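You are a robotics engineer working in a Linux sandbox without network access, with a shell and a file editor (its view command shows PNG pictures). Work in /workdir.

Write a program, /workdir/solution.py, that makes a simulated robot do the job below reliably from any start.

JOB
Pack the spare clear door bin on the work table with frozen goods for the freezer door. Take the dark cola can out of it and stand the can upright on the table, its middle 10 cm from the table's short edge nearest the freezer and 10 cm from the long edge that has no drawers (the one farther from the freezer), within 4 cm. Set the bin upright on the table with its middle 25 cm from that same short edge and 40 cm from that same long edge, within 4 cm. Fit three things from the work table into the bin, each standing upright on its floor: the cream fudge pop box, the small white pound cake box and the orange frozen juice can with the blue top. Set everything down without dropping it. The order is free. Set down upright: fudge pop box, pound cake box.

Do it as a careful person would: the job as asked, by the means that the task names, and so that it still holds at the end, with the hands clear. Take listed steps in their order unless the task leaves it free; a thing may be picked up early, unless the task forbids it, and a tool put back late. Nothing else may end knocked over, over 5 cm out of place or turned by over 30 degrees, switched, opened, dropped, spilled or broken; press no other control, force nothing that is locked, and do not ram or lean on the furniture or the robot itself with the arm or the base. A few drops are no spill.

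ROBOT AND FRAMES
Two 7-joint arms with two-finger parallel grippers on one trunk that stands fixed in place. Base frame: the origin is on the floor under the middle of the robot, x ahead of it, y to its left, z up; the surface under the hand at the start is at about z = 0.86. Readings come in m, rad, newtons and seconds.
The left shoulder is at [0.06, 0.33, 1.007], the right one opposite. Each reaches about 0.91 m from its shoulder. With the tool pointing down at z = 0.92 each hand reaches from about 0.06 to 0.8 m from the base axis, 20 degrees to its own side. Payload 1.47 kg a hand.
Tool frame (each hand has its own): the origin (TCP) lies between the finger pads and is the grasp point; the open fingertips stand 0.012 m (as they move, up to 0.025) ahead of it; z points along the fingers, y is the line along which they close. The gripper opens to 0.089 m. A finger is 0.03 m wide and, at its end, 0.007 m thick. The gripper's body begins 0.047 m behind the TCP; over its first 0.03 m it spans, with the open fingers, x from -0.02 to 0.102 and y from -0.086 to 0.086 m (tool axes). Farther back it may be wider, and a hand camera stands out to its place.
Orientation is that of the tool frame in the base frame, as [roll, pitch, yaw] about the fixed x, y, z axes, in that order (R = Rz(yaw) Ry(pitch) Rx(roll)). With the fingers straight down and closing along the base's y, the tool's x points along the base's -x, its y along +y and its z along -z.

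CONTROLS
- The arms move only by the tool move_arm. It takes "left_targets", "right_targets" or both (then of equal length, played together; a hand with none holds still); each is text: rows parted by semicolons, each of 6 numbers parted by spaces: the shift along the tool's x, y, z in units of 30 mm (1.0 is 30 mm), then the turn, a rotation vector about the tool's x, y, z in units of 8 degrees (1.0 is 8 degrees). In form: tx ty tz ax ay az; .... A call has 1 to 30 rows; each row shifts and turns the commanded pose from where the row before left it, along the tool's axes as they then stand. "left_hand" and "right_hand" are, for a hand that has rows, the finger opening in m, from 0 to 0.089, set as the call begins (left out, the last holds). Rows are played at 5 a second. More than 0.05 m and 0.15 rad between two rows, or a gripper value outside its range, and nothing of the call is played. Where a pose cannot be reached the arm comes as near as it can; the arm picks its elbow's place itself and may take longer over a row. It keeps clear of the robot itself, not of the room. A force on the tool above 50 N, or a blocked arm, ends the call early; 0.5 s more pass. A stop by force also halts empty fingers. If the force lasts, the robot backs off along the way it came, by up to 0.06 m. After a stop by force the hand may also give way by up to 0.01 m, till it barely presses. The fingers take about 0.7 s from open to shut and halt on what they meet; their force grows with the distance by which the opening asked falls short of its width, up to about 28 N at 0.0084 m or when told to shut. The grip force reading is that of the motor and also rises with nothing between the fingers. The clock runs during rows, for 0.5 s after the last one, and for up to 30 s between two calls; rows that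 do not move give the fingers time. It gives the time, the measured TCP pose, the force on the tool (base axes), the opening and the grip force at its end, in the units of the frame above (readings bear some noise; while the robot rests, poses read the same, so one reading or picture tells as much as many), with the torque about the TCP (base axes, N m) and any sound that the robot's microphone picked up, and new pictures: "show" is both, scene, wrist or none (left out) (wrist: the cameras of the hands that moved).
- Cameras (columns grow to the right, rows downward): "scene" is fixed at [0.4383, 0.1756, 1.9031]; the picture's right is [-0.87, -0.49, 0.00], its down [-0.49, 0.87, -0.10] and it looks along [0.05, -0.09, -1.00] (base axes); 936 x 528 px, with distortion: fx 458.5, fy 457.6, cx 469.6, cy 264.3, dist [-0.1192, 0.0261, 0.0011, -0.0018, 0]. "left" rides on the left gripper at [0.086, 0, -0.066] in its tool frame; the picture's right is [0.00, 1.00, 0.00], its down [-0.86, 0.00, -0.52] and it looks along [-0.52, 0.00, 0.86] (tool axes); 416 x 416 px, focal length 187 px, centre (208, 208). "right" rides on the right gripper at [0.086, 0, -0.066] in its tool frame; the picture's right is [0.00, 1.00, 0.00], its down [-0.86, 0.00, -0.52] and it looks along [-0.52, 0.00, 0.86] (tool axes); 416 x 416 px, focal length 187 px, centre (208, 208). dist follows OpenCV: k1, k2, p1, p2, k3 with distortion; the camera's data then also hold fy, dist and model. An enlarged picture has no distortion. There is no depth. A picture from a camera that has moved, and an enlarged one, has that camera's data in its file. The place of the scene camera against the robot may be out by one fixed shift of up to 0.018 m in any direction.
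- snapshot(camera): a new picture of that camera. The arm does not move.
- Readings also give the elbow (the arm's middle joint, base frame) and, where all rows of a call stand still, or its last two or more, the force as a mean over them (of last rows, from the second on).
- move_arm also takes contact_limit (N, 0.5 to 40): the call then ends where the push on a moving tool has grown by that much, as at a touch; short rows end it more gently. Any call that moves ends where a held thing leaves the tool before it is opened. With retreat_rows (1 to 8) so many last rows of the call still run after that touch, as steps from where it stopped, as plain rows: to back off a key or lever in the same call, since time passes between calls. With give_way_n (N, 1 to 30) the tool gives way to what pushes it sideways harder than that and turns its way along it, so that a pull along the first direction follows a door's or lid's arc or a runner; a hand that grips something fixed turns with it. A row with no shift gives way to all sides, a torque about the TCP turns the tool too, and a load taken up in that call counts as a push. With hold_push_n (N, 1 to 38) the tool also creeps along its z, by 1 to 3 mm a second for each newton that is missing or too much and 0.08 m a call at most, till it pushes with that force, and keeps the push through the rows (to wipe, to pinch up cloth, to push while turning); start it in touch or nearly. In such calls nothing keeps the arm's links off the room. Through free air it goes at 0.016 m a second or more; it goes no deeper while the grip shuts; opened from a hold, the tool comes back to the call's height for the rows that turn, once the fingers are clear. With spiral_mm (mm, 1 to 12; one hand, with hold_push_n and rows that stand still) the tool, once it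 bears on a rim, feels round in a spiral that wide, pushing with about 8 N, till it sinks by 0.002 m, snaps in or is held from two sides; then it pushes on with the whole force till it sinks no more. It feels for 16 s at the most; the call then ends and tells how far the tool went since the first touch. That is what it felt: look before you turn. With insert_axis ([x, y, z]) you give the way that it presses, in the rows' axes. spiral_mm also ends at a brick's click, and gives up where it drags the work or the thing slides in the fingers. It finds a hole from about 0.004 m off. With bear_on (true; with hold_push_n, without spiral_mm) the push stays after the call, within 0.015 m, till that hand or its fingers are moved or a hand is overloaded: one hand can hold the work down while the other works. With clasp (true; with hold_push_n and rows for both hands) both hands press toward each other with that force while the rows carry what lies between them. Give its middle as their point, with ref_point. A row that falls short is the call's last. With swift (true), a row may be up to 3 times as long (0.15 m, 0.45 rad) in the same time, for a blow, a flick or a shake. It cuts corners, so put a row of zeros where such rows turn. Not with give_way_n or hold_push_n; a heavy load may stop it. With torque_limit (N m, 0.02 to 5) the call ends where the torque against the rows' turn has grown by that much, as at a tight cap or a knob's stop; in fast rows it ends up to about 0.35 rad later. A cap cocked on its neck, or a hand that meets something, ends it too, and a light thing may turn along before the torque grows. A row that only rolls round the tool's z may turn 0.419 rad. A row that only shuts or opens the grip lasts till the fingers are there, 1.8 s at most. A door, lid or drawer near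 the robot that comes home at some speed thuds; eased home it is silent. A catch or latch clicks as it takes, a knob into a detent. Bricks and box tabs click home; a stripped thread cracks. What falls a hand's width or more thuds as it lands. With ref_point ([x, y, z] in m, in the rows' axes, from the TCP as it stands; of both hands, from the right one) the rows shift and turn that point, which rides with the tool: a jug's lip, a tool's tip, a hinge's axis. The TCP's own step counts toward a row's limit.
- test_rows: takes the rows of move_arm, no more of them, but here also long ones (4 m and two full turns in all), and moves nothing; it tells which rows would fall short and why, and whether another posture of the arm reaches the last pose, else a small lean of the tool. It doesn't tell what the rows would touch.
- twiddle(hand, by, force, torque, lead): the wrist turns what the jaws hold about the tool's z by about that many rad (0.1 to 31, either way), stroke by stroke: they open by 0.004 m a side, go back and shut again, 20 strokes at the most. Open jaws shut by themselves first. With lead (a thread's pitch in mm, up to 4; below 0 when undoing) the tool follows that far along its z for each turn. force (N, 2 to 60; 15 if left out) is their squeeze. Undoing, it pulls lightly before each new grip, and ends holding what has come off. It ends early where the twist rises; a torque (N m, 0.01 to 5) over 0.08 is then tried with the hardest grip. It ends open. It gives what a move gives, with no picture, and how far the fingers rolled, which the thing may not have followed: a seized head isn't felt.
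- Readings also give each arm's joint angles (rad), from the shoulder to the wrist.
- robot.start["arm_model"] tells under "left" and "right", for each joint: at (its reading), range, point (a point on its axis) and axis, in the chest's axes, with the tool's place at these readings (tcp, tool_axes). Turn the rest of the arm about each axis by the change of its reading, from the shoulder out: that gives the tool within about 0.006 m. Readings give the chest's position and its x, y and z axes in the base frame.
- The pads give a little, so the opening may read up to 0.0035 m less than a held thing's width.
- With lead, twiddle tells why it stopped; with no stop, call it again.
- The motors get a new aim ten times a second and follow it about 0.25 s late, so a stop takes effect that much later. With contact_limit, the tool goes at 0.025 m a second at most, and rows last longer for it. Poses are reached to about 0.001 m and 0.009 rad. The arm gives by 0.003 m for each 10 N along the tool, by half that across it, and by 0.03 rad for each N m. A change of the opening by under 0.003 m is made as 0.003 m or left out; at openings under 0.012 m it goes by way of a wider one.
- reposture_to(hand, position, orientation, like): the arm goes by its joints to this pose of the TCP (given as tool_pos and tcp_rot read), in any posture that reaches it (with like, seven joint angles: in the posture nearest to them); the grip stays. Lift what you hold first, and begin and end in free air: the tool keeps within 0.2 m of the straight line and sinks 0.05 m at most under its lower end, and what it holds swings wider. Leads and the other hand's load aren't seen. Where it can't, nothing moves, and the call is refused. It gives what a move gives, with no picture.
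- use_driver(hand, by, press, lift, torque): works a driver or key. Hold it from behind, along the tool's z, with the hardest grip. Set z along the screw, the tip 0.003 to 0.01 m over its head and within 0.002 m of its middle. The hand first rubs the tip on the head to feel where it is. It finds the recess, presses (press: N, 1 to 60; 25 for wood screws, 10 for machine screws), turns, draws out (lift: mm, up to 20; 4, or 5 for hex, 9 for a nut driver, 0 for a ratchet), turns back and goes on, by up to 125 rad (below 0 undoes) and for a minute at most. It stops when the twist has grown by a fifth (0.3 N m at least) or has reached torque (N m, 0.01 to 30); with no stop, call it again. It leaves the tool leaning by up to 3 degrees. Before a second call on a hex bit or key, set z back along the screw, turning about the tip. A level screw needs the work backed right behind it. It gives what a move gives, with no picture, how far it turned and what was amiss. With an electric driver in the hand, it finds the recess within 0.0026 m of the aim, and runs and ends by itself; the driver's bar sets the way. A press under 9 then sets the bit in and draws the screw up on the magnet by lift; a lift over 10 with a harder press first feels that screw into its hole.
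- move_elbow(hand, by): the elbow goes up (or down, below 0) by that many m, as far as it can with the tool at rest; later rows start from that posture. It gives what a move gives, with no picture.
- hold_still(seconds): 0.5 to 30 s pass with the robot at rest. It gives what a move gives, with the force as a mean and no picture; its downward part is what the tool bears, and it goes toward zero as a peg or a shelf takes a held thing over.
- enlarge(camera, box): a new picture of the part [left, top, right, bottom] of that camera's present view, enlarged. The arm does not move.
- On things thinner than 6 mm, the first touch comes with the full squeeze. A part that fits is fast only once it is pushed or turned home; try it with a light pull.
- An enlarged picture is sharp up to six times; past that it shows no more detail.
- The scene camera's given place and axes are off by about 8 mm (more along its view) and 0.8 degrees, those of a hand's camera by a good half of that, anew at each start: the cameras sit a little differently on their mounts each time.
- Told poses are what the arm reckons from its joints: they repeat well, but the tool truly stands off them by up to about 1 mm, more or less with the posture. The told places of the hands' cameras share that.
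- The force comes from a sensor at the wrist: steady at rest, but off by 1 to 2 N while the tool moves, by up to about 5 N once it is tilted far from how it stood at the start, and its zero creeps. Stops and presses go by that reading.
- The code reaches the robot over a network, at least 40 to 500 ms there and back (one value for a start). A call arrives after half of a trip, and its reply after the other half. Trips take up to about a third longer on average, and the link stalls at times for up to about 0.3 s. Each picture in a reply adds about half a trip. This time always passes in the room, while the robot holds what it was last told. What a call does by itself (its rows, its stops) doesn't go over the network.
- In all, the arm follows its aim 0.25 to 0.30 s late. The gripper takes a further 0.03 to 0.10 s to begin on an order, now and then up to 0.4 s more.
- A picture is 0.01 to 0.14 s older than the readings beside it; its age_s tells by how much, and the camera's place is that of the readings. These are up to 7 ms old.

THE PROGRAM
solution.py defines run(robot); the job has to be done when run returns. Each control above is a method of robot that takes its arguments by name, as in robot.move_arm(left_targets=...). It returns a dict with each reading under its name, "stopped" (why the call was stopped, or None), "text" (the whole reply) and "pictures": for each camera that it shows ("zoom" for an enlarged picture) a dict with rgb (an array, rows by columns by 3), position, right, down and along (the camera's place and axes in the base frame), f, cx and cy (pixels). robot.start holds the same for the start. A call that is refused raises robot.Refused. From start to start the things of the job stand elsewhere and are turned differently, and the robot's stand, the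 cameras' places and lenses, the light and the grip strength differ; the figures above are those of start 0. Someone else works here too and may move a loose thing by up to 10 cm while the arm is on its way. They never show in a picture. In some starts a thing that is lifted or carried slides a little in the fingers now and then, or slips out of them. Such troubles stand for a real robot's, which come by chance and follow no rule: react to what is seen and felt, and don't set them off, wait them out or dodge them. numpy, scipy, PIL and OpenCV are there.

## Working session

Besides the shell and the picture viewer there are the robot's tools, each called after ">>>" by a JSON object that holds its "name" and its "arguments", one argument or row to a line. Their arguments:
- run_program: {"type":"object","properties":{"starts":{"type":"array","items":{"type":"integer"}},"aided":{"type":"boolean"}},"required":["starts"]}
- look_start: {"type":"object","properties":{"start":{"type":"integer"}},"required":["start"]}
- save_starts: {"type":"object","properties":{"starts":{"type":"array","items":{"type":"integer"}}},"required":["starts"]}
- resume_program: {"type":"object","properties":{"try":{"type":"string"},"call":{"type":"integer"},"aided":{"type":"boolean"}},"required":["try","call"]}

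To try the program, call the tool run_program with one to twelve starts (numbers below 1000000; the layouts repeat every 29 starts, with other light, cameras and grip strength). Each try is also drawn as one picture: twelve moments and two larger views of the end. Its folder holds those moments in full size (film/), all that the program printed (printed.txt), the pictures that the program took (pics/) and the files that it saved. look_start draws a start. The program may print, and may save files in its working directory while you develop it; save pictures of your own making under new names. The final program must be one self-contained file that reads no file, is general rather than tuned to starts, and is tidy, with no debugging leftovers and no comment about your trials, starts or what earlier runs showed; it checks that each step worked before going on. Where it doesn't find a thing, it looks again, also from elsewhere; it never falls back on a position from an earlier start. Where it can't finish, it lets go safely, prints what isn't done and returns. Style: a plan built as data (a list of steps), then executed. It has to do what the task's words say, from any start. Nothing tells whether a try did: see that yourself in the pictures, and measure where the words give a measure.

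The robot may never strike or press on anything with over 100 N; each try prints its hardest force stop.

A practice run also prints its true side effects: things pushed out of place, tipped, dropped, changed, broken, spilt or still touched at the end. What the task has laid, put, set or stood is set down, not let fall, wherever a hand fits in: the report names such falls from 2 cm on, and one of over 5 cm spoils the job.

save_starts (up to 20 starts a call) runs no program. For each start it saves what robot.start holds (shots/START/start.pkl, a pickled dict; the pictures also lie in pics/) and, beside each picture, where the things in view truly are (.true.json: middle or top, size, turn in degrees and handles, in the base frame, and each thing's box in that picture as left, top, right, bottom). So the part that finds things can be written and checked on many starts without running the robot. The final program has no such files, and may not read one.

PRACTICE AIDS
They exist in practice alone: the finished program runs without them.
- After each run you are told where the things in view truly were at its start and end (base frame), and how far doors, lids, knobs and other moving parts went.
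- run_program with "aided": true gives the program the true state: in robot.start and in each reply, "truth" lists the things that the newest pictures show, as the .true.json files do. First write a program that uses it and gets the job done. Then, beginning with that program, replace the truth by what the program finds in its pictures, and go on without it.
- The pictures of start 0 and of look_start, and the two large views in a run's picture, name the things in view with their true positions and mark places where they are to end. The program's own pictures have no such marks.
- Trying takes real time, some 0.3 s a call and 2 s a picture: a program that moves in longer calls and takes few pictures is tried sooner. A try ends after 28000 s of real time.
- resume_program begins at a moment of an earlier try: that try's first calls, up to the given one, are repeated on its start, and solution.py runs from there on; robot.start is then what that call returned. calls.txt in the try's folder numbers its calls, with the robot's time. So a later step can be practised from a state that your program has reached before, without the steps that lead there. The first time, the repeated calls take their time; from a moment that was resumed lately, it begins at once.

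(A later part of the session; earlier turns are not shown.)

>>> {"name": "run_program", "arguments": {
  "starts": [0],
  "aided": true
}}

```text
start 0: the program ran to its end; ended at 93 s after 39 calls; force stops 0; side effects: none; picture: runs/016_start0/film.png
truly, at the start (base frame, m): drink can middle [0.56, 0.031, 0.921], turned 90.0 degrees; work table top [0.9, 0.1, 0.86], turned 90.0 degrees; door bin middle [0.562, 0.031, 0.908], turned 90.0 degrees; fudge pop box middle [0.531, -0.24, 0.922], turned -170.0 degrees; spare door bin top [0.56, 0.031, 0.863], turned 90.0 degrees; pound cake box middle [0.614, 0.316, 0.922], turned 134.0 degrees; frozen juice can middle [0.42, 0.473, 0.915], turned -178.0 degrees
truly, at the end (base frame, m): drink can middle [0.302, -0.2, 0.917], turned 90.0 degrees; work table top [0.9, 0.1, 0.86], turned 90.0 degrees; door bin middle [0.562, 0.031, 0.908], turned 90.0 degrees; fudge pop box middle [0.531, -0.24, 0.922], turned -170.0 degrees; spare door bin top [0.56, 0.031, 0.863], turned 90.0 degrees; pound cake box middle [0.614, 0.316, 0.922], turned 134.0 degrees; frozen juice can middle [0.42, 0.473, 0.915], turned -178.0 degrees
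truly, parts that move: cloth drawer slides from 0 (shut) to 360 (open) mm: -0 at the start, -0 to -0 on the way, -0 at the end
  try: r=f(self,*a,**k)
           ~^^^^^^^^^^^^^
  File "solution.py", line 1432, in deliver
    self.look_at_load(thing, hold, into_bin)
    ~~~~~~~~~~~~~~~~~^^^^^^^^^^^^^^^^^^^^^^^
  File "solution.py", line 1607, in g
    try: r=f(self,*a,**k)
           ~^^^^^^^^^^^^^
  File "solution.py", line 1340, in look_at_load
    points = [outward(tool @ hold.held, thing.corners)] + [outward(bin_.place, bin_.corners)] * into_bin
                                                          ~~~~~~~~~~~~~~~~~~~~~~~~~~~~~~~~~~~~^~~~~~~~~~
TypeError: can't multiply sequence by non-int of type 'numpy.bool'
```

```bash
cd /workdir && ls && wc -l src/*.py dev/*.py && cat build.sh && cat src/10_head.py src/20_arm.py
```

```text
build.sh
dev
pics
runs
shots
solution.py
src
start0
truth.py
  115 src/10_head.py
  167 src/20_arm.py
  320 src/30_shapes.py
  291 src/40_vision.py
   22 src/45_eye.py
  152 src/50_bench.py
  155 src/60_plan.py
  244 src/70_work.py
  101 src/80_job.py
   31 dev/base.py
   22 dev/e1.py
   48 dev/e2.py
   14 dev/e3.py
   17 dev/e4.py
   26 dev/e5.py
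   16 dev/e6.py
    8 dev/e7.py
   20 dev/geo.py
   70 dev/hook.py
   14 dev/hook2.py
   25 dev/kin.py
   25 dev/load.py
   10 dev/util.py
   93 dev/view.py
 2006 total
#!/bin/sh
cd /workdir
if [ "$1" = dev ]; then cat src/*.py dev/hook.py dev/hook2.py > solution.py; else cat src/*.py > solution.py; fi
python -c "import ast;ast.parse(open('solution.py').read())" && wc -l solution.py
"""Pack the freezer's spare door bin.

The hand cameras are calibrated on the grain of the table top, the things are
found by fitting their shapes to the pictures, and the steps of PLAN are
carried out one by one, each checked by sight and touch before the next.

A thing's place is a 4 x 4 frame.  A hand's pose is (x, y, z, yaw, tilt): the
fingers close along a level line, turned by yaw, and lean about it by tilt.
"""
from dataclasses import dataclass, field, replace
from functools import lru_cache
from itertools import chain, combinations, islice, product

import cv2
import numpy as np
from scipy import ndimage
from scipy.optimize import least_squares
from scipy.spatial.transform import Rotation

PI = np.pi
UP = np.array([0.0, 0.0, 1.0])


class Setback(Exception):
    """A step went wrong in a way that a fresh attempt may mend."""


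# ------------------------------------------------------------------ geometry

def turn(vector):
    """The rotation matrix of a rotation vector."""
    return cv2.Rodrigues(np.array(vector, float))[0]


def frame(position=(0, 0, 0), axes=np.eye(3)):
    result = np.eye(4)
    result[:3, :3], result[:3, 3] = axes, position
    return result


def outward(place, points):
    """Points given in a frame, seen from outside it."""
    return points @ place[:3, :3].T + place[:3, 3]


def inward(place, points):
    """Points seen from within a frame."""
    return (points - place[:3, 3]) @ place[:3, :3]


def wrap(angle, period=2 * PI):
    return (angle + period / 2) % period - period / 2


def heading(vector):
    return np.arctan2(vector[..., 1], vector[..., 0])


def unit(vectors):
    return vectors / np.maximum(np.linalg.norm(vectors, axis=-1, keepdims=True), 1e-9)


def turned(place, vector):
    """A frame, turned where it stands by a rotation vector."""
    return frame(place[:3, 3], turn(vector) @ place[:3, :3])


def levelled(place, up):
    """A frame, turned the least so that a direction in it points straight up."""
    for _ in range(3):
        place = turned(place, np.cross(place[:3, :3] @ up, UP))
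    return place


def lattice(*ranges):
    """All combinations of the values given for each coordinate."""
    return np.stack(np.meshgrid(*ranges, indexing='ij'), -1)


def tool_axes(poses):
    """The tool's axes, as columns, for one hand pose or many."""
    yaw, tilt = poses[..., 3], poses[..., 4]
    cy, sy, ct, st = np.cos(yaw), np.sin(yaw), np.cos(tilt), np.sin(tilt)
    return np.stack([np.stack([-cy * ct, -sy * ct, -st], -1),
                     np.stack([-sy, cy, 0 * yaw], -1),
                     np.stack([cy * st, sy * st, -ct], -1)], -1)


def tool_frame(pose):
    return frame(pose[:3], tool_axes(pose))


def hand_pose(tool):
    """The hand pose nearest to a tool frame."""
    return np.r_[tool[:3, 3], heading(tool[:3, 1]) - PI / 2,
                 np.arctan2(-tool[2, 0], -tool[2, 2])]


def raised(pose, by):
    return pose + np.array([0, 0, by, 0, 0])


def backed(pose, by):
    """A pose drawn back along the fingers."""
    return pose - np.r_[by * tool_axes(pose)[:, 2], 0, 0]


def trace(waypoints, step=0.02, swing=0.12):
    """Poses at short intervals along straight legs."""
    poses = [waypoints[0]]
    for a, b in zip(waypoints, waypoints[1:]):
        count = max(np.linalg.norm((b - a)[:3]) / step, np.linalg.norm((b - a)[3:]) / swing)
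        poses.extend(np.linspace(a, b, int(count) + 2)[1:])
    return np.array(poses)


# ---------------------------------------------------------------------- arms

OPEN = 0.089
RELEASE = 0.009
GENTLE_FORCE = 4.1


class Arm:
    """One arm: its readings, its reach and its moves."""

    def __init__(self, robot, side):
        self.robot, self.side, self.reply = robot, side, robot.start
        model = robot.start['arm_model'][side]
        chest = np.array(robot.start['chest position'])
        self.rest_angles, self.limits = np.array(model['at']), np.array(model['range'])
        self.points, self.axes = np.array(model['point']) + chest, unit(np.array(model['axis']))
        self.rest_tool = frame(np.array(model['tcp']) + chest, np.array(model['tool_axes']).T)
        self.shoulder = self.points[0]
        self.sense = np.sign(self.axes[0, 2])
        self.outside = np.sign(self.shoulder[1])
        self.aim = self.tool

    def reading(self, name):
        return np.array(self.reply[f'{self.side}_{name}'], float)

    @property
    def tool(self):
        axes = Rotation.from_euler('xyz', self.reading('tcp_rot')).as_matrix()
        return frame(self.reading('tool_pos'), axes)

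    @property
    def pose(self):
        return self.unwound(hand_pose(self.aim))

    @property
    def opening(self):
        return float(self.reading('gripper_width'))

    def unwound(self, pose):
        """The same pose or poses, with the yaw counted as the last joint can reach it."""
        pose, middle = pose.copy(), heading(pose[..., :3] - self.shoulder) + PI
        pose[..., 3] = middle + wrap(pose[..., 3] - middle)
        return pose

    def chain(self, angles):
        """Tool places and axes, joint points and joint axes for rows of joint angles."""
        axes, shift = np.tile(np.eye(3), (len(angles), 1, 1)), np.zeros((len(angles), 3))
        points, lines = [], []
        for point, line, by in zip(self.points, self.axes, (angles - self.rest_angles).T):
            points.append(axes @ point + shift)
            lines.append(axes @ line)
            axes = axes @ Rotation.from_rotvec(by[:, None] * line).as_matrix()
            shift = points[-1] - axes @ point
        return (axes @ self.rest_tool[:3, 3] + shift, axes @ self.rest_tool[:3, :3],
                np.stack(points, 1), np.stack(lines, 1))

    def postures(self, poses):
        """Elbow-up joint angles for hand poses, and the room (rad) they leave to any limit."""
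        bearing = heading(poses[:, :3] - self.shoulder)
        angles = np.tile([0, 0, 0, 1.5, 0, 1.4, 0], (len(poses), 1))
        angles[:, 0] = self.sense * bearing
        angles[:, 6] = -self.sense * (poses[:, 3] - bearing - PI)
        wanted = tool_axes(poses)
        for _ in range(25):
            place, axes, points, lines = self.chain(angles)
            twist = Rotation.from_matrix(wanted @ axes.transpose(0, 2, 1)).as_rotvec()
            error = np.concatenate([poses[:, :3] - place, 0.3 * twist], 1)
            if np.abs(error).max() < 2e-4:
                break
            rates = np.concatenate([np.cross(lines, place[:, None] - points), 0.3 * lines], 2)
            rates[:, 2] = 0
            damped = rates.transpose(0, 2, 1) @ rates + 2e-4 * np.eye(6)
            change = (rates @ np.linalg.solve(damped, error[..., None]))[..., 0]
            angles += change / np.maximum(1, np.abs(change).max(1, keepdims=True) / 0.4)
        room = np.minimum(angles - self.limits[:, 0], self.limits[:, 1] - angles).min(1) - 0.15
        straight_elbow, straight_wrist = angles[:, 3] - 0.7, abs(angles[:, 5]) - 0.15
        room = np.minimum(room, np.minimum(straight_elbow, straight_wrist))
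        return angles, np.where(np.abs(error).max(1) < 1e-3, room, -1)

    def reaches(self, waypoints):
        return self.postures(trace(waypoints, 0.06, 0.4))[1].min() > 0

    def strain(self, pose):
        """How awkward a pose is: far out, leaning, or with the wrist wound far round."""
        out = pose[:3] - self.shoulder
        return np.hypot(*out[:2]) + 0.7 * abs(pose[4]) + 0.02 * (pose[3] - heading(out) - PI) ** 2

    def outline(self, pose):
        """Convex solids round the hand and the forearm in a pose."""
        joints = self.chain(self.postures(pose[None])[0])[2][0]
        forearm = np.vstack([joint + ring(0.07, 0) for joint in joints])
        return [outward(tool_frame(pose), gripper_points(OPEN)), forearm]

    def call(self, control, **arguments):
        self.reply = getattr(self.robot, control)(**arguments)
        return self.reply['stopped']

    def play(self, frames, opening=None, **options):
        """Lead the tool through frames; tell why it was stopped, if it was."""
        if opening is not None:
            options[f'{self.side}_hand'] = float(np.clip(opening, 0, OPEN))
        for first in range(0, len(frames), 30):
            rows = []
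            for goal in frames[first:first + 30]:
                move = np.linalg.inv(self.aim) @ goal
                spin = Rotation.from_matrix(move[:3, :3]).as_rotvec(degrees=True)
                rows.append(' '.join(f'{v:.5f}' for v in np.r_[move[:3, 3] / 0.03, spin / 8]))
                self.aim = goal
            stopped = self.call('move_arm', **{f'{self.side}_targets': '; '.join(rows)}, **options)
            if stopped or np.linalg.norm(self.tool[:3, 3] - self.aim[:3, 3]) > 0.008:
                self.aim = self.tool
                return stopped or 'the arm fell short'
        return None

    def glide(self, waypoints, step=0.04, **options):
        """Follow straight legs, easing into and out of each."""
        frames, a = [], self.pose
        for b in waypoints:
            rows = max(np.linalg.norm((b - a)[:3]) / step, np.linalg.norm((b - a)[3:]) / 0.13)
            speed = np.r_[0.4, np.ones(max(0, int(np.ceil(rows - 0.8)))), 0.4]
            frames += [tool_frame(a + (b - a) * s) for s in np.cumsum(speed) / speed.sum()]
            a = b
        return self.play(frames, **options)

    def go(self, *waypoints, **options):
        stopped = self.glide(waypoints, **options)
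        if stopped:
            raise Setback(f'{self.side} arm: {stopped}')

    def feel_to(self, pose, force, step=0.004):
        """Creep toward a pose; tell whether something stopped the tool."""
        frames = [tool_frame(p) for p in trace([self.pose, pose], step, 0.03)[1:]]
        return self.play(frames, contact_limit=force) is not None

    def set_fingers(self, opening):
        self.play([self.aim], opening)

    def squeeze(self, width, soft):
        """Shut the fingers on a thing; on a soft one only until they press with the least force that holds it."""
        if not soft:
            self.set_fingers(0)
            return
        for dent in np.arange(0.007, 0.02, 0.0031):
            self.set_fingers(width - dent)
            first = self.reading('grip_force')
            self.set_fingers(None)
            if (first + self.reading('grip_force')) / 2 > GENTLE_FORCE:
                break

    def holds(self, width, soft):
        least = max(width - (0.02 if soft else 0.006), 0.0012)
        return least < self.opening < width + 0.005 and self.reading('grip_force') > 1.5

    def raise_elbow(self):
        self.call('move_elbow', hand=self.side, by=0.2)

    def swing_to(self, pose):
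        """Go by the joints into the elbow-up posture of a pose."""
        angles = self.postures(pose[None])[0][0]
        turned = Rotation.from_matrix(tool_axes(pose)).as_euler('xyz')
        stopped = self.call('reposture_to', hand=self.side, position=pose[:3].tolist(),
                            orientation=turned.tolist(), like=angles.tolist())
        self.aim = self.tool if stopped else tool_frame(pose)
        if stopped:
            raise Setback(f'{self.side} arm: {stopped}')
```

```bash
cd /workdir && cat src/30_shapes.py src/40_vision.py
```

```text
# -------------------------------------------------------------------- shapes

def block(low, high):
    """The corners of an axis-aligned block."""
    return np.array(list(product(*zip(low, high))), float)


def ring(radius, z, count=24):
    angles = np.arange(count) * 2 * PI / count
    return np.c_[radius * np.cos(angles), radius * np.sin(angles), np.full(count, z)]


def box_distance(points, half):
    beyond = np.abs(points) - half
    return np.linalg.norm(np.maximum(beyond, 0), axis=-1) + np.minimum(beyond.max(-1), 0)


def cut_up(segments, length=0.02):
    """Long segments as several short ones."""
    pieces = []
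    for a, b in segments:
        ends = np.linspace(a, b, int(np.linalg.norm(b - a) / length) + 2)
        pieces += zip(ends, ends[1:])
    return np.array(pieces).reshape(-1, 2, 3)


def finger_reach(opening):
    """How far the fingertips stand ahead of the grasp point."""
    return 0.025 - 0.013 * (opening / OPEN) ** 3


def gripper_blocks(opening):
    """The gripper as (low, high) blocks in its tool frame: fingers and links, then the body."""
    pad, tip, knee = opening / 2, finger_reach(opening), 0.058 + 0.32 * opening
    finger = [((-0.015, pad, tip - 0.012), (0.015, pad + 0.007, tip)),
              ((-0.015, pad, tip - 0.045), (0.015, pad + 0.013, tip - 0.012)),
              ((-0.012, pad, tip - 0.066), (0.012, pad + 0.032, tip - 0.045)),
              ((-0.010, pad + 0.015, tip - 0.095), (0.010, knee, tip - 0.066))]
    mirrored = [((a[0], -b[1], a[2]), (b[0], -a[1], b[2])) for a, b in finger]
    return finger + mirrored + [((-0.025, -0.052, -0.09), (0.025, 0.052, -0.046))]


def block_skin(low, high, pitch):
    """Points all over the surface of a block."""
    counts = np.ceil((np.subtract(high, low)) / pitch).astype(int) + 1
    points = lattice(*map(np.linspace, low, high, counts)).reshape(-1, 3)
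    return points[((points == low) | (points == high)).any(1)]


# The gripper's body, its camera with the bracket, and the wrist, in the tool frame.
HAND_BULK = np.vstack([block_skin((-0.025, -0.052, -0.09), (0.025, 0.052, -0.046), 0.014),
                       block_skin((0.078, -0.014, -0.1), (0.112, 0.014, -0.063), 0.02),
                       block_skin((-0.06, -0.018, -0.125), (0.078, 0.018, -0.088), 0.025),
                       block_skin((-0.045, -0.05, -0.27), (0.045, 0.05, -0.125), 0.04)])


@lru_cache
def gripper_points(opening):
    fingers = [block_skin(low, high, 0.012) for low, high in gripper_blocks(opening)[:-1]]
    return np.vstack(fingers + [HAND_BULK])


ALL_YAWS = np.arange(16) * PI / 8
TILTS = np.array([0, 0.2, -0.2, 0.35, -0.35, 0.5, -0.5, 0.65, -0.65, 0.8, -0.8, 0.95, -0.95])
DEPTHS = (0.036, 0.028, 0.019, 0.01, 0.002)
STANDING = np.eye(3)
ON_SIDE = turn([0, PI / 2, 0])
ON_FACE = turn([0, 0, PI / 2]) @ turn([PI / 2, 0, 0])


@dataclass
class Patch:
    """How a level part of a thing looks from above: a cue, weighted over the part's area."""
    cue: str
    height: float
    region: callable
    weight: float


def oblong(half_x, half_y, middle_x=0.0):
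    return lambda x, y: (abs(x - middle_x) < half_x) & (abs(y) < half_y)


def border(half_x, half_y, width=0.012):
    inner, outer = oblong(half_x, half_y), oblong(half_x + width, half_y + width)
    return lambda x, y: outer(x, y) & ~inner(x, y)


def annulus(inner, outer):
    return lambda x, y: (np.hypot(x, y) >= inner) & (np.hypot(x, y) < outer)


@dataclass(eq=False)
class Thing:
    """A solid with its frame at its middle and z toward its top."""
    name: str
    size: tuple
    soft: bool = False
    place: np.ndarray = field(default=None, init=False)
    least_support = 0.45
    symmetry = None  # the turn about z after which it looks the same; None if it is round

    @property
    def half(self):
        return np.array(self.size) / 2

    @property
    def upright(self):
        return self.place[2, 2] > 0.97

    @property
    def resting_side(self):
        return self.side_up(self.place)

    def side_up(self, place):
        """The direction in its frame that will point up when it has settled from a given place."""
        up = place[2, :3]
        if self.symmetry is None and abs(up[2]) < 0.7:
            return unit(up * [1, 1, 0])
        return np.sign(up) * (abs(up) == abs(up).max())

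    def rest_height(self, up):
        """How high the frame lies over what the thing rests on, with that direction in it up."""
        return -(self.corners @ up).min()

    def distance(self, points):
        """Signed distance to the surface, for points in the thing's frame."""
        return box_distance(points, self.half)

    def twins(self):
        """The turns that leave its shape as it is."""
        return [turn(angle * UP) for angle in np.arange(0, 2 * PI - 0.01, self.symmetry or PI / 90)]

    def move_to(self, place):
        """Take a new place: of those that look alike, the one that is turned least."""
        if self.place is not None:
            twins = [place @ frame(axes=twin) for twin in self.twins()]
            place = max(twins, key=lambda twin: (twin * self.place)[:3, :3].sum())
        self.place = place

    def solids(self):
        """Convex parts that together fill the thing where it now is."""
        return [outward(self.place, self.corners)]

    def grips(self, up):
        """Hand poses from which the thing can be turned that way up, each with the width met and a cost."""
        toward = unit(UP + self.place[:3, :3] @ up)
        top = (outward(self.place, self.corners) @ toward).max() - self.place[:3, 3] @ toward
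        for (yaw, width), tilt in product(self.pinches(), TILTS):
            poses = [np.r_[self.place[:3, 3] + max(top - depth, 0) * toward, yaw, tilt] for depth in DEPTHS]
            for pose, depth in zip(poses, DEPTHS):
                bulk = inward(self.place, outward(tool_frame(pose), HAND_BULK))
                if self.distance(bulk).min() > 0.009:
                    yield pose, width, 20 * max(0.028 - depth, 0) + 3 * abs(depth - 0.028)

    def edges(self, view, place):
        """The outline and the borders of the faces in sight, as short segments."""
        eye = inward(place, view.position)
        pixels = view.project(outward(place, self.corners)).astype(np.float32)
        loops = [cv2.convexHull(pixels, returnPoints=False)[:, 0]]
        loops += [face for face, normal in self.faces
                  if unit(eye - self.corners[face].mean(0)) @ normal > 0.15]
        pairs = {tuple(sorted(pair)) for loop in loops for pair in zip(loop, np.roll(loop, 1))}
        return cut_up(self.corners[np.array(sorted(pairs))]), None


class Carton(Thing):
    symmetry = PI

    def __init__(self, name, size, soft=False):
        super().__init__(name, size, soft)
        self.corners = block(-self.half, self.half)
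        loops = ([0, 1, 3, 2], [4, 5, 7, 6], [0, 1, 5, 4], [2, 3, 7, 6], [0, 2, 6, 4], [1, 3, 7, 5])
        self.faces = [(loop, unit(self.corners[loop].mean(0))) for loop in loops]
        self.skin = block_skin(-self.half, self.half, 0.018)

    def twins(self):
        return [STANDING] + [turn(PI * axis) for axis in np.eye(3)]

    def pinches(self):
        """The yaws at which the fingers can close on two faces, with the width between these."""
        for axis, width in zip(self.place[:3, :2].T, self.size):
            if abs(axis[2]) < 0.3 and width < OPEN - 0.01:
                yield from ((heading(axis) + side * PI / 2, width) for side in (1, -1))

    def looks(self):
        """For each way of resting: the axes, the span of yaws that differ, and the patches."""
        for axes in (STANDING, ON_SIDE, ON_FACE):
            x, y, z = np.abs(axes) @ self.half
            yield axes, PI, [Patch('pale', 2 * z, oblong(x, y), 0.5),
                             Patch('pale', 2 * z, border(x, y), -0.5)]


class Can(Thing):
    def __init__(self, name, profile, standing, lying):
        """profile: (radius, height) from the foot up; standing and lying: its patches."""
        radii, heights = np.array(profile).T
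        super().__init__(name, (2 * radii.max(), 2 * radii.max(), heights[-1]))
        self.standing, self.lying = standing, lying
        self.corners = np.vstack([ring(r, z - self.half[2]) for r, z in profile])
        index = np.arange(len(self.corners)).reshape(len(profile), -1)
        self.faces = [(index[0], -UP), (index[-1], UP)]
        self.skin = np.vstack([ring(self.half[0], z * self.half[2]) for z in np.linspace(-1, 1, 6)])

    def pinches(self):
        yaws = ALL_YAWS if self.upright else heading(self.place[:3, 2]) + np.array([0, PI])
        return [(yaw, self.size[0]) for yaw in yaws]

    def looks(self):
        yield STANDING, 0.05, self.standing
        yield ON_SIDE, 2 * PI, self.lying

    def distance(self, points):
        flat = np.stack([np.linalg.norm(points[..., :2], axis=-1), points[..., 2]], -1)
        return box_distance(flat, self.half[1:])


class Bin(Thing):
    """The door bin.  Its frame lies under the middle of its floor, x toward the lipped front."""
    FLOOR, BACK_HEIGHT, FRONT_HEIGHT, WALL = 0.003, 0.096, 0.072, 0.0025
    BACK_X = -0.0655
    least_support = 0.3
    symmetry = 2 * PI
    # Half of the wall, from the back round to the front: foot (x, y), rim (x, y, z), lip width.
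    HALF_WALL = np.array([(-60.5, 0, -64.3, 0, 96, 0), (-60.5, 102, -64.3, 102, 96, 0),
                          (-57.8, 108, -60.8, 111, 96, 0), (-51, 110.5, -52, 114.5, 96, 0),
                          (-38, 110.5, -38, 114.5, 96, 0), (-10, 110.5, -10, 114, 73, 0),
                          (11, 125.5, 10, 129, 72, 0), (12, 125.5, 11, 129, 72, 16),
                          (40, 125.5, 40, 129, 72, 16), (52, 120.5, 54, 123, 72, 13),
                          (56.5, 109, 59, 109, 72, 9.5), (56.5, 0, 59, 0, 72, 9.5)]) / 1000

    def __init__(self, name):
        super().__init__(name, (0.138, 0.296, 0.096))
        wall = np.vstack([self.HALF_WALL, self.HALF_WALL[-2::-1] * [1, -1, 1, -1, 1, 1]])
        self.foot = np.c_[wall[:, :2], np.full(len(wall), self.FLOOR)]
        steps = unit(np.diff(self.foot, axis=0))
        along = unit(np.vstack([steps[-1:] + steps[:1], steps[:-1] + steps[1:], steps[-1:] + steps[:1]]))
        out, rim = np.cross(UP, along), wall[:, 2:5]
        self.lines = np.stack([self.foot, self.foot + self.WALL * out - self.FLOOR * UP,
                               rim, rim + (self.WALL + wall[:, 5:]) * out], 1)
        self.pieces = np.stack([cut for a, b in zip(self.lines, self.lines[1:])
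                                for ends in [np.linspace(a, b, int(np.linalg.norm(b[0] - a[0]) / 0.02) + 2)]
                                for cut in zip(ends, ends[1:])])
        self.pieces = self.pieces[np.linalg.norm(self.pieces[:, 0, 0] - self.pieces[:, 1, 0], axis=1) > 0.005]
        self.corners = self.lines.reshape(-1, 3)
        self.skin = self.pieces[:, 0, 1::2].reshape(-1, 3)

    def rest_height(self, up):
        return 0.0

    def offset(self, x, y):
        """How far places lie outside the floor's outline."""
        half = self.HALF_WALL[:, :2]
        point = np.stack([x, abs(y)], -1)[..., None, :] - half[:-1]
        leg = np.diff(half, axis=0)
        share = np.clip((point * leg).sum(-1) / (leg * leg).sum(-1), 0, 1)
        gap = np.linalg.norm(point - share[..., None] * leg, axis=-1).min(-1)
        within = (x > half[0, 0]) & (x < half[-1, 0]) & (abs(y) < np.interp(x, *half[1:-1].T))
        return np.where(within, -gap, gap)

    def looks(self):
        def band(low, high):
            return lambda x, y: (self.offset(x, y) > low) & (self.offset(x, y) < high)

        def lip(x, y):
            return band(0.003, 0.015)(x, y) & (x > 0.012)

        def back(x, y):
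            return band(0.001, 0.007)(x, y) & (x < -0.035)
        yield STANDING, 2 * PI, [
            Patch('ridge', 0.012, band(-0.002, 0.004), 0.3), Patch('ridge', 0.04, band(-0.001, 0.005), 0.3),
            Patch('ridge', 0.07, lip, 0.25), Patch('ridge', 0.09, back, 0.15),
            Patch('ridge', 0.04, band(0.025, 0.04), -0.15)]

    def distance(self, points):
        """Distance to the walls, as seen from above."""
        offset = self.offset(points[..., 0], points[..., 1])
        return np.maximum(0.003 - offset, offset - 0.022)

    def solids(self):
        return outward(self.place, self.pieces[:, :, 2:].reshape(-1, 4, 3))

    def grips(self, up):
        """Pinches of the middle of the back wall, which has no lip."""
        point = outward(self.place, np.array([self.BACK_X, 0, self.BACK_HEIGHT - 0.012]))
        for side, tilt in product((1, -1), TILTS[:5]):
            yield np.r_[point, heading(self.place[:3, 0]) + side * PI / 2, tilt], self.WALL, 0.0

    def edges(self, view, place):
        """Both borders of each piece of wall as it is seen, and the side on which the wall lies."""
        pixels = view.project(outward(place, self.pieces))
        along = unit(pixels[:, 1, 0] - pixels[:, 0, 0])
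        across = (pixels.mean(1) * np.c_[-along[:, 1], along[:, 0]][:, None]).sum(-1)
        index = np.arange(len(across))
        segments = [self.pieces[index, :, pick] for pick in (across.argmin(1), across.argmax(1))]
        return np.concatenate(segments), np.repeat([1, -1], len(index))


def make_things():
    return {
        'bin': Bin('door bin'),
        'juice': Can('frozen juice can', [(0.031, 0), (0.032, 0.095), (0.032, 0.111)],
                     [Patch('blue', 0.111, annulus(0, 0.032), 0.6),
                      Patch('blue', 0.111, annulus(0.034, 0.046), -0.4)],
                     [Patch('blue', 0.055, oblong(0.007, 0.024, 0.048), 0.5),
                      Patch('blue', 0.055, oblong(0.012, 0.024, 0.026), -0.15),
                      Patch('pale', 0.058, oblong(0.028, 0.02, -0.027), 0.3),
                      Patch('bare', 0.031, border(0.058, 0.035), 0.1)]),
        'cola': Can('cola can', [(0.026, 0), (0.0325, 0.008), (0.0325, 0.095), (0.0275, 0.115)],
                    [Patch('metal', 0.113, annulus(0, 0.025), 0.45),
                     Patch('brown', 0.104, annulus(0.028, 0.034), 0.55),
                     Patch('metal', 0.113, annulus(0.03, 0.04), -0.15)],
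                    [Patch('brown', 0.058, oblong(0.008, 0.022, 0.044), 0.3),
                     Patch('brown', 0.06, oblong(0.055, 0.024), 0.4),
                     Patch('bare', 0.033, border(0.06, 0.037), 0.3)]),
        'fudge': Carton('fudge pop box', (0.19, 0.05, 0.125)),
        'cake': Carton('pound cake box', (0.075, 0.05, 0.125), soft=True),
    }


# -------------------------------------------------------------------- vision

TABLE_Z = 0.86
SEARCH_AREA = ((0.14, 1.1), (-0.46, 0.72))
# Mixes of the three colours, each relative to the wood's: brightness, haze and redness.
# Haze is blind to the wood's grain and shows clear plastic.
COLOUR_MIX = np.array([[0.3, 0.35, 0.35], [0, -2.5, 2.05], [1.2, -1.2, 0]], np.float32)


def ramp(values, low, high):
    return np.clip((values - low) / (high - low), 0, 1)
< truncated lines 333-336 >
...geometry and its colour cues."""

    def __init__(self, picture, tool, opening, mount, wood=None):
        self.focal = picture['f']
        self.centre = np.array([picture['cx'], picture['cy']]) - 0.5
        axes = np.array([picture['right'], picture['down'], picture['along']]).T
        self.told = frame(picture['position'], Rotation.from_matrix(axes).as_matrix())
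        self.tool, self.opening = tool, opening
        self.set_mount(mount)
        self.rgb = picture['rgb'].astype(np.float32) + 10
        self.open_view = self.blank(1)
        for part in gripper_blocks(opening):
            self.paint(self.open_view, outward(tool, block(*part)), 0, margin=0.035 * self.focal)
        smooth = cv2.GaussianBlur(self.rgb, (0, 0), 0.7)
        self.wood = self.wood_colour(smooth) if wood is None else wood
        self.colour = smooth / self.wood
        self.cues = self.colour_cues()

    def set_mount(self, mount):
        """mount: how far the camera is shifted and turned from where it is said to be."""
        self.place = self.told @ frame(mount[:3], turn(mount[3:]))
        self.position = self.place[:3, 3]

    def blank(self, value):
        return np.full(self.rgb.shape[:2], value, np.float32)

    def wood_colour(self, smooth):
        red, green, blue = smooth[self.open_view > 0].T
        woody = (red > 1.15 * blue) & (red < 2.1 * blue) & (green > 0.75 * red) & (red > green) & (green > 80)
        if woody.sum() < 200:
            return np.array([215, 190, 140], np.float32)
        return np.median([red[woody], green[woody], blue[woody]], axis=1)

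    def colour_cues(self):
        """Maps from 0 to 1 that tell how much each pixel looks like each kind of surface."""
        red, green, blue = np.moveaxis(np.log(self.colour), -1, 0)
        haze, cool = 0.82 * blue - green, blue - (red + green) / 2
        capped = np.clip(haze, -0.05, 0.2)
        width = int(self.focal / 14) * 2 + 1
        ridge = capped - cv2.blur(cv2.erode(capped, np.ones((5, 5))), (width, width))
        is_blue = ramp(blue - red, 0.62, 0.82) * ramp(blue, -0.2, 0.05)
        bare = ramp(-cool, -0.17, -0.1) * ramp(cool, -0.3, -0.2) * ramp(green, -0.9, -0.6)
        floor = ramp(cool, 0.25, 0.35) * ramp(-green, 0.1, 0.3) * (1 - is_blue)
        bare *= ramp(-abs(red - green), -0.2, -0.12)
        glare = ramp(cool, 0.25, 0.2) * ramp(cool, 0.0, 0.05) * ramp(green, -0.3, -0.2)
        return {'pale': ramp(cool, 0.04, 0.14) * ramp(green, -0.45, -0.2) * ramp(red - blue, -0.7, -0.55),
                'blue': is_blue,
                'brown': ramp(-green, 0.45, 0.8) * ramp(red - green, 0.0, 0.12) * ramp(green - red, -0.65, -0.5),
                'metal': ramp(haze, 0.08, 0.18) * ramp(green, -1.5, -1.1) * ramp(red - green, 0.12, 0.02) * (1 - is_blue),
                'bare': bare,
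                'ridge': ramp(ridge, 0.0, 0.06) * ramp(-haze, -0.4, -0.3),
                'empty': np.max([bare, glare, floor], axis=0)}

    def project(self, points):
        local = inward(self.place, points)
        return local[..., :2] / np.maximum(local[..., 2:], 1e-3) * self.focal + self.centre

    def on_level(self, pixels, z):
        """Where the rays through pixels meet a level plane."""
        rays = (pixels - self.centre) / self.focal @ self.place[:3, :2].T + self.place[:3, 2]
        return self.position + rays * (z - self.position[2]) / np.minimum(rays[..., 2:], -1e-3)

    def paint(self, image, points, value, margin=0):
        """Fill the outline of a convex solid."""
        hull = cv2.convexHull(np.clip(self.project(points), -5000, 5000).round().astype(np.int32))
        cv2.fillConvexPoly(image, hull, value)
        cv2.polylines(image, [hull], True, value, int(2 * margin) + 1)

    @staticmethod
    def read(image, pixels):
        """The image at a 2-D array of pixel places; 0 outside it."""
        pixels = np.clip(pixels, -99, 9999).astype(np.float32)
        return cv2.remap(image, pixels[..., 0], pixels[..., 1], cv2.INTER_LINEAR)

    def sees(self, points, blockers=()):
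        """Which points lie in the picture, hidden neither by the gripper nor by one of the blockers."""
        seen = self.read(self.open_view, self.project(points)[None])[0] > 0.99
        for thing in blockers:
            eye = inward(thing.place, self.position)
            rays = inward(thing.place, points) - eye + 1e-9
            a, b = (-thing.half - 0.002 - eye) / rays, (thing.half + 0.002 - eye) / rays
            enter, leave = np.minimum(a, b).max(1), np.maximum(a, b).min(1)
            seen &= (enter > leave) | (enter > 1) | (leave < 0)
        return seen


def level_grid(area, z, pitch):
    return lattice(np.arange(*area[0], pitch), np.arange(*area[1], pitch), [z])[:, :, 0]


def level_map(views, cue, grid):
    """What the views say of a cue on a level grid: from -1 (all deny it) to 1 (all show it)."""
    votes, voters = 0, 0.05
    for view in views:
        pixels, rays = view.project(grid), unit(view.position - grid)
        weight = view.read(view.open_view, pixels) * ramp(rays[..., 2], 0.3, 0.8)
        votes = votes + weight * (2 * view.read(view.cues[cue], pixels) - 1)
        voters = voters + weight
    return (votes / voters).astype(np.float32)


def match_grain(first, second, grid, pitch, reach, half=18):
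    """Patches of grain common to two level maps: their places in each, and how sharply they match."""
    (grain_a, whole_a), (grain_b, whole_b) = first, second
    edge, found = half + reach, []
    for i, j in product(*(range(edge, n - edge, 24) for n in grain_a.shape)):
        if not (whole_a[i, j] and whole_b[i, j]):
            continue
        score = cv2.matchTemplate(grain_b[i - edge:i + edge + 1, j - edge:j + edge + 1],
                                  grain_a[i - half:i + half + 1, j - half:j + half + 1],
                                  cv2.TM_CCOEFF_NORMED)
        k, m = np.unravel_index(score[1:-1, 1:-1].argmax(), (2 * reach - 1,) * 2)
        n = score[k:k + 3, m:m + 3].astype(float)
        skew = (n[2, 2] + n[0, 0] - n[0, 2] - n[2, 0]) / 4
        bend = -np.array([[n[2, 1] + n[0, 1] - 2 * n[1, 1], skew], [skew, n[1, 2] + n[1, 0] - 2 * n[1, 1]]])
        sharpness, directions = np.linalg.eigh(bend)
        if n[1, 1] < 0.6 or n[1, 1] < n.max() or sharpness[0] <= 0:
            continue
        rest = np.linalg.solve(bend, [(n[2, 1] - n[0, 1]) / 2, (n[1, 2] - n[1, 0]) / 2])
        shift = (np.array([k, m]) + 1 - reach + np.clip(rest, -1, 1)) * pitch
        found.append((grid[i, j], grid[i, j] + [*shift, 0],
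                      (directions * np.sqrt(sharpness / (1.02 - n[1, 1]))).T * 4 / pitch))
    return [np.array(column) for column in zip(*found)]


def calibrate(views_by_side):
    """The camera mounts under which all views agree on the grain of the table."""
    pitch, spread = 0.0015, np.tile([0.004] * 3 + [0.007] * 3, len(views_by_side))
    views = [view for group in views_by_side.values() for view in group]
    grid = level_grid(SEARCH_AREA, TABLE_Z, pitch)

    def apply(scaled):
        mounts = dict(zip(views_by_side, (scaled * spread).reshape(-1, 6)))
        for side, group in views_by_side.items():
            for view in group:
                view.set_mount(mounts[side])
        return mounts

    def grain(view):
        pixels = view.project(grid)
        shade = view.read(np.log(view.rgb.sum(2)), pixels)
        shade = cv2.GaussianBlur(shade, (0, 0), 0.8) - cv2.GaussianBlur(shade, (0, 0), 4)
        bare = view.read(cv2.blur(view.cues['bare'], (3, 3)) * view.open_view, pixels) > 0.5
        bare &= unit(view.position - grid)[..., 2] > 0.62
        return np.clip(shade, -0.05, 0.05) * bare, cv2.blur(bare.astype(np.float32), (37, 37)) > 0.96

    def misfit(scaled):
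        apply(scaled)
        gaps = [np.einsum('nij,nj->ni', weight, (a.on_level(in_a, TABLE_Z) - b.on_level(in_b, TABLE_Z))[:, :2])
                for a, b, in_a, in_b, weight in matches]
        return np.concatenate([gap.ravel() for gap in gaps] + [scaled / 2])

    scaled = np.zeros(len(spread))
    for reach, tolerances in ((14, (8, 3, 1)), (5, (1,)), (3, (1,))):
        apply(scaled)
        maps, matches = [grain(view) for view in views], []
        for (a, map_a), (b, map_b) in combinations(zip(views, maps), 2):
            found = match_grain(map_a, map_b, grid, pitch, reach)
            if found:
                matches.append((a, b, a.project(found[0]), b.project(found[1]), found[2]))
        for tolerance in tolerances:
            scaled = least_squares(misfit, scaled, loss='cauchy', f_scale=tolerance).x
    return apply(scaled)


def find_edges(view, segments, sides, reach):
    """For segments in space: the picture's normals, and offset (px) and strength of the edges near them."""
    ends = view.project(segments)
    along = unit(ends[:, 1] - ends[:, 0])
    normals = np.c_[-along[:, 1], along[:, 0]]
    reach = np.clip(reach * view.focal / inward(view.place, segments.mean(1))[:, 2], 1.5, 30)
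    offsets = np.arange(-2 * int(reach.max()) - 6, 2 * int(reach.max()) + 7) / 2
    profile = np.mean([view.read(view.colour, (ends[:, 0] * (1 - s) + ends[:, 1] * s)[:, None]
                                 + offsets[:, None] * normals[:, None])
                       for s in np.linspace(0.08, 0.92, 7)], axis=0)
    light = ndimage.uniform_filter1d(profile.mean(2), 17, axis=1)[:, 2:-2, None] + 0.1
    slope = (profile[:, 4:] - profile[:, :-4]) / light @ COLOUR_MIX.T
    if sides is None:
        strength = np.linalg.norm(slope, axis=2)
    else:
        strength = 2 * np.maximum(slope[..., 1] * sides[:, None], 0)
    before, here, after, offsets = strength[:, :-2], strength[:, 1:-1], strength[:, 2:], offsets[3:-3]
    merit = (here >= before) * (here > after) * np.sqrt(np.minimum(here, 0.4))
    merit *= np.exp(-(offsets / reach[:, None]) ** 2) * (abs(offsets) <= reach[:, None] + 1)
    best = np.arange(len(merit)), merit.argmax(1)
    rest = (after - before)[best] / np.maximum(4 * here - 2 * before - 2 * after, 1e-6)[best]
    return normals, offsets[best[1]] + np.clip(rest, -0.5, 0.5) / 2, here[best] * (merit[best] > 0)


ON_TABLE = np.array([0.01, 0.01, 0, 0, 0, 0.2])


def fit(thing, views, place, freedom=ON_TABLE, axes=np.eye(3), blockers=(), reaches=(0.008, 0.005, 0.003)):
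    """Move a thing's model until its edges lie on those in the views.

    freedom tells how far it may be expected to shift along and turn about the
    axes.  Returns the place, the share of its edges found, and their number.
    """
    moved = np.zeros(6)
    for reach in (*reaches, 0.002, 0.0015):
        rates, gaps, scales, weights = [], [], [], []
        for view in views:
            segments, sides = thing.edges(view, place)
            segments = outward(place, segments)
            keep = view.sees(segments[:, 0], blockers) & view.sees(segments[:, 1], blockers)
            keep &= np.linalg.norm(np.diff(view.project(segments), axis=1)[:, 0], axis=1) > 1.5
            if not keep.any():
                continue
            segments, sides = segments[keep], None if sides is None else sides[keep]
            normals, offsets, strength = find_edges(view, segments, sides, reach)
            middles = segments.mean(1)
            local = inward(view.place, middles)
            pull = np.c_[normals, -(normals * local[:, :2]).sum(1) / local[:, 2]] @ view.place[:3, :3].T
            pixel = local[:, 2] / view.focal
            rates.append(np.c_[pull @ axes, np.cross(middles - place[:3, 3], pull) @ axes] * freedom)
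            gaps.append(offsets * pixel)
            scales.append(np.hypot(0.5 * pixel, 0.0004))
            weights.append(ramp(strength, 0.04, 0.2))
        if not rates:
            return place, 0.0, 0
        rates, gaps, scales, weights = map(np.concatenate, (rates, gaps, scales, weights))
        step = np.zeros(6)
        for share in (1, 0.5, 0.3):
            slack = np.maximum(share * reach, scales)
            trust = weights / (1 + ((gaps - rates @ step) / slack) ** 2) ** 2 / (2 * scales) ** 2
            step = np.linalg.solve(rates.T * trust @ rates + np.eye(6), rates.T @ (trust * gaps) - moved)
        moved += step
        place = frame(place[:3, 3] + axes @ (step * freedom)[:3],
                      turn(axes @ (step * freedom)[3:]) @ place[:3, :3])
    found = ramp(weights, 0.1, 0.4) * (abs(gaps - rates @ step) < 1.6 * scales)
    return place, found.mean(), len(found)


def guesses(thing, views, area, vacant, count=3, pitch=0.004):
    """The likeliest resting places of a thing, from its colours as seen from above: (score, place).

    vacant tells at which points of the table the thing may rest.
    """
    reach = int((np.hypot(*np.sort(thing.half)[1:]) + 0.03) / pitch)
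    x, y = np.mgrid[-reach:reach + 1, -reach:reach + 1] * pitch
    area, inner = np.add(area, [-reach * pitch, reach * pitch]), (slice(reach, -reach),) * 2
    ground = level_grid(area, TABLE_Z, pitch)[inner]
    allowed, found = vacant(ground), []
    for axes, period, patches in thing.looks():
        maps = [level_map(views, patch.cue, level_grid(area, TABLE_Z + patch.height, pitch))
                for patch in patches]
        masks = [patch.region(x, y).astype(np.float32) for patch in patches]
        yaws, scores = np.arange(0, period - 0.01, PI / 36), []
        for yaw in yaws:
            spin = cv2.getRotationMatrix2D((reach, reach), np.degrees(yaw), 1)
            kernels = [cv2.warpAffine(mask, spin, mask.shape) for mask in masks]
            scores.append(sum(cv2.filter2D(cue_map, -1, kernel * (patch.weight / kernel.sum()))[inner]
                              for patch, cue_map, kernel in zip(patches, maps, kernels)))
        scores = np.where(allowed, scores, -1)
        for _ in range(count):
            k, i, j = np.unravel_index(scores.argmax(), scores.shape)
            position = ground[i, j] + thing.rest_height(axes[2]) * UP
            found.append((scores[k, i, j], frame(position, turn(yaws[k] * UP) @ axes)))
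            alike = abs(wrap(yaws - yaws[k], period)) < 0.3 * period
            scores[alike, max(i - 6, 0):i + 7, max(j - 6, 0):j + 7] = -1
    return [guess for guess in found if guess[0] > 0.05]


def print_on_end(carton, views, end, blockers):
    """How strongly the views show print on an end of a carton (above 0), or show it plain (below 0)."""
    x, y, z = carton.half
    face = lattice(np.arange(0.006 - x, x - 0.006, 0.002), np.arange(0.006 - y, y - 0.006, 0.002), [end * z])
    face, evidence = outward(carton.place, face[:, :, 0]), 0
    for view in views:
        sight = view.position - face.mean((0, 1))
        facing = unit(sight) @ carton.place[:3, 2] * end
        if facing > 0.3 and view.sees(face.reshape(-1, 3), blockers).all():
            shade = view.read(np.log(view.rgb.sum(2)), view.project(face))
            ink = np.percentile(ndimage.grey_closing(shade, 15) - shade, 96)
            evidence += np.clip(ink - 0.08, -0.08, 0.16) * facing / (sight @ sight)
    return evidence
```

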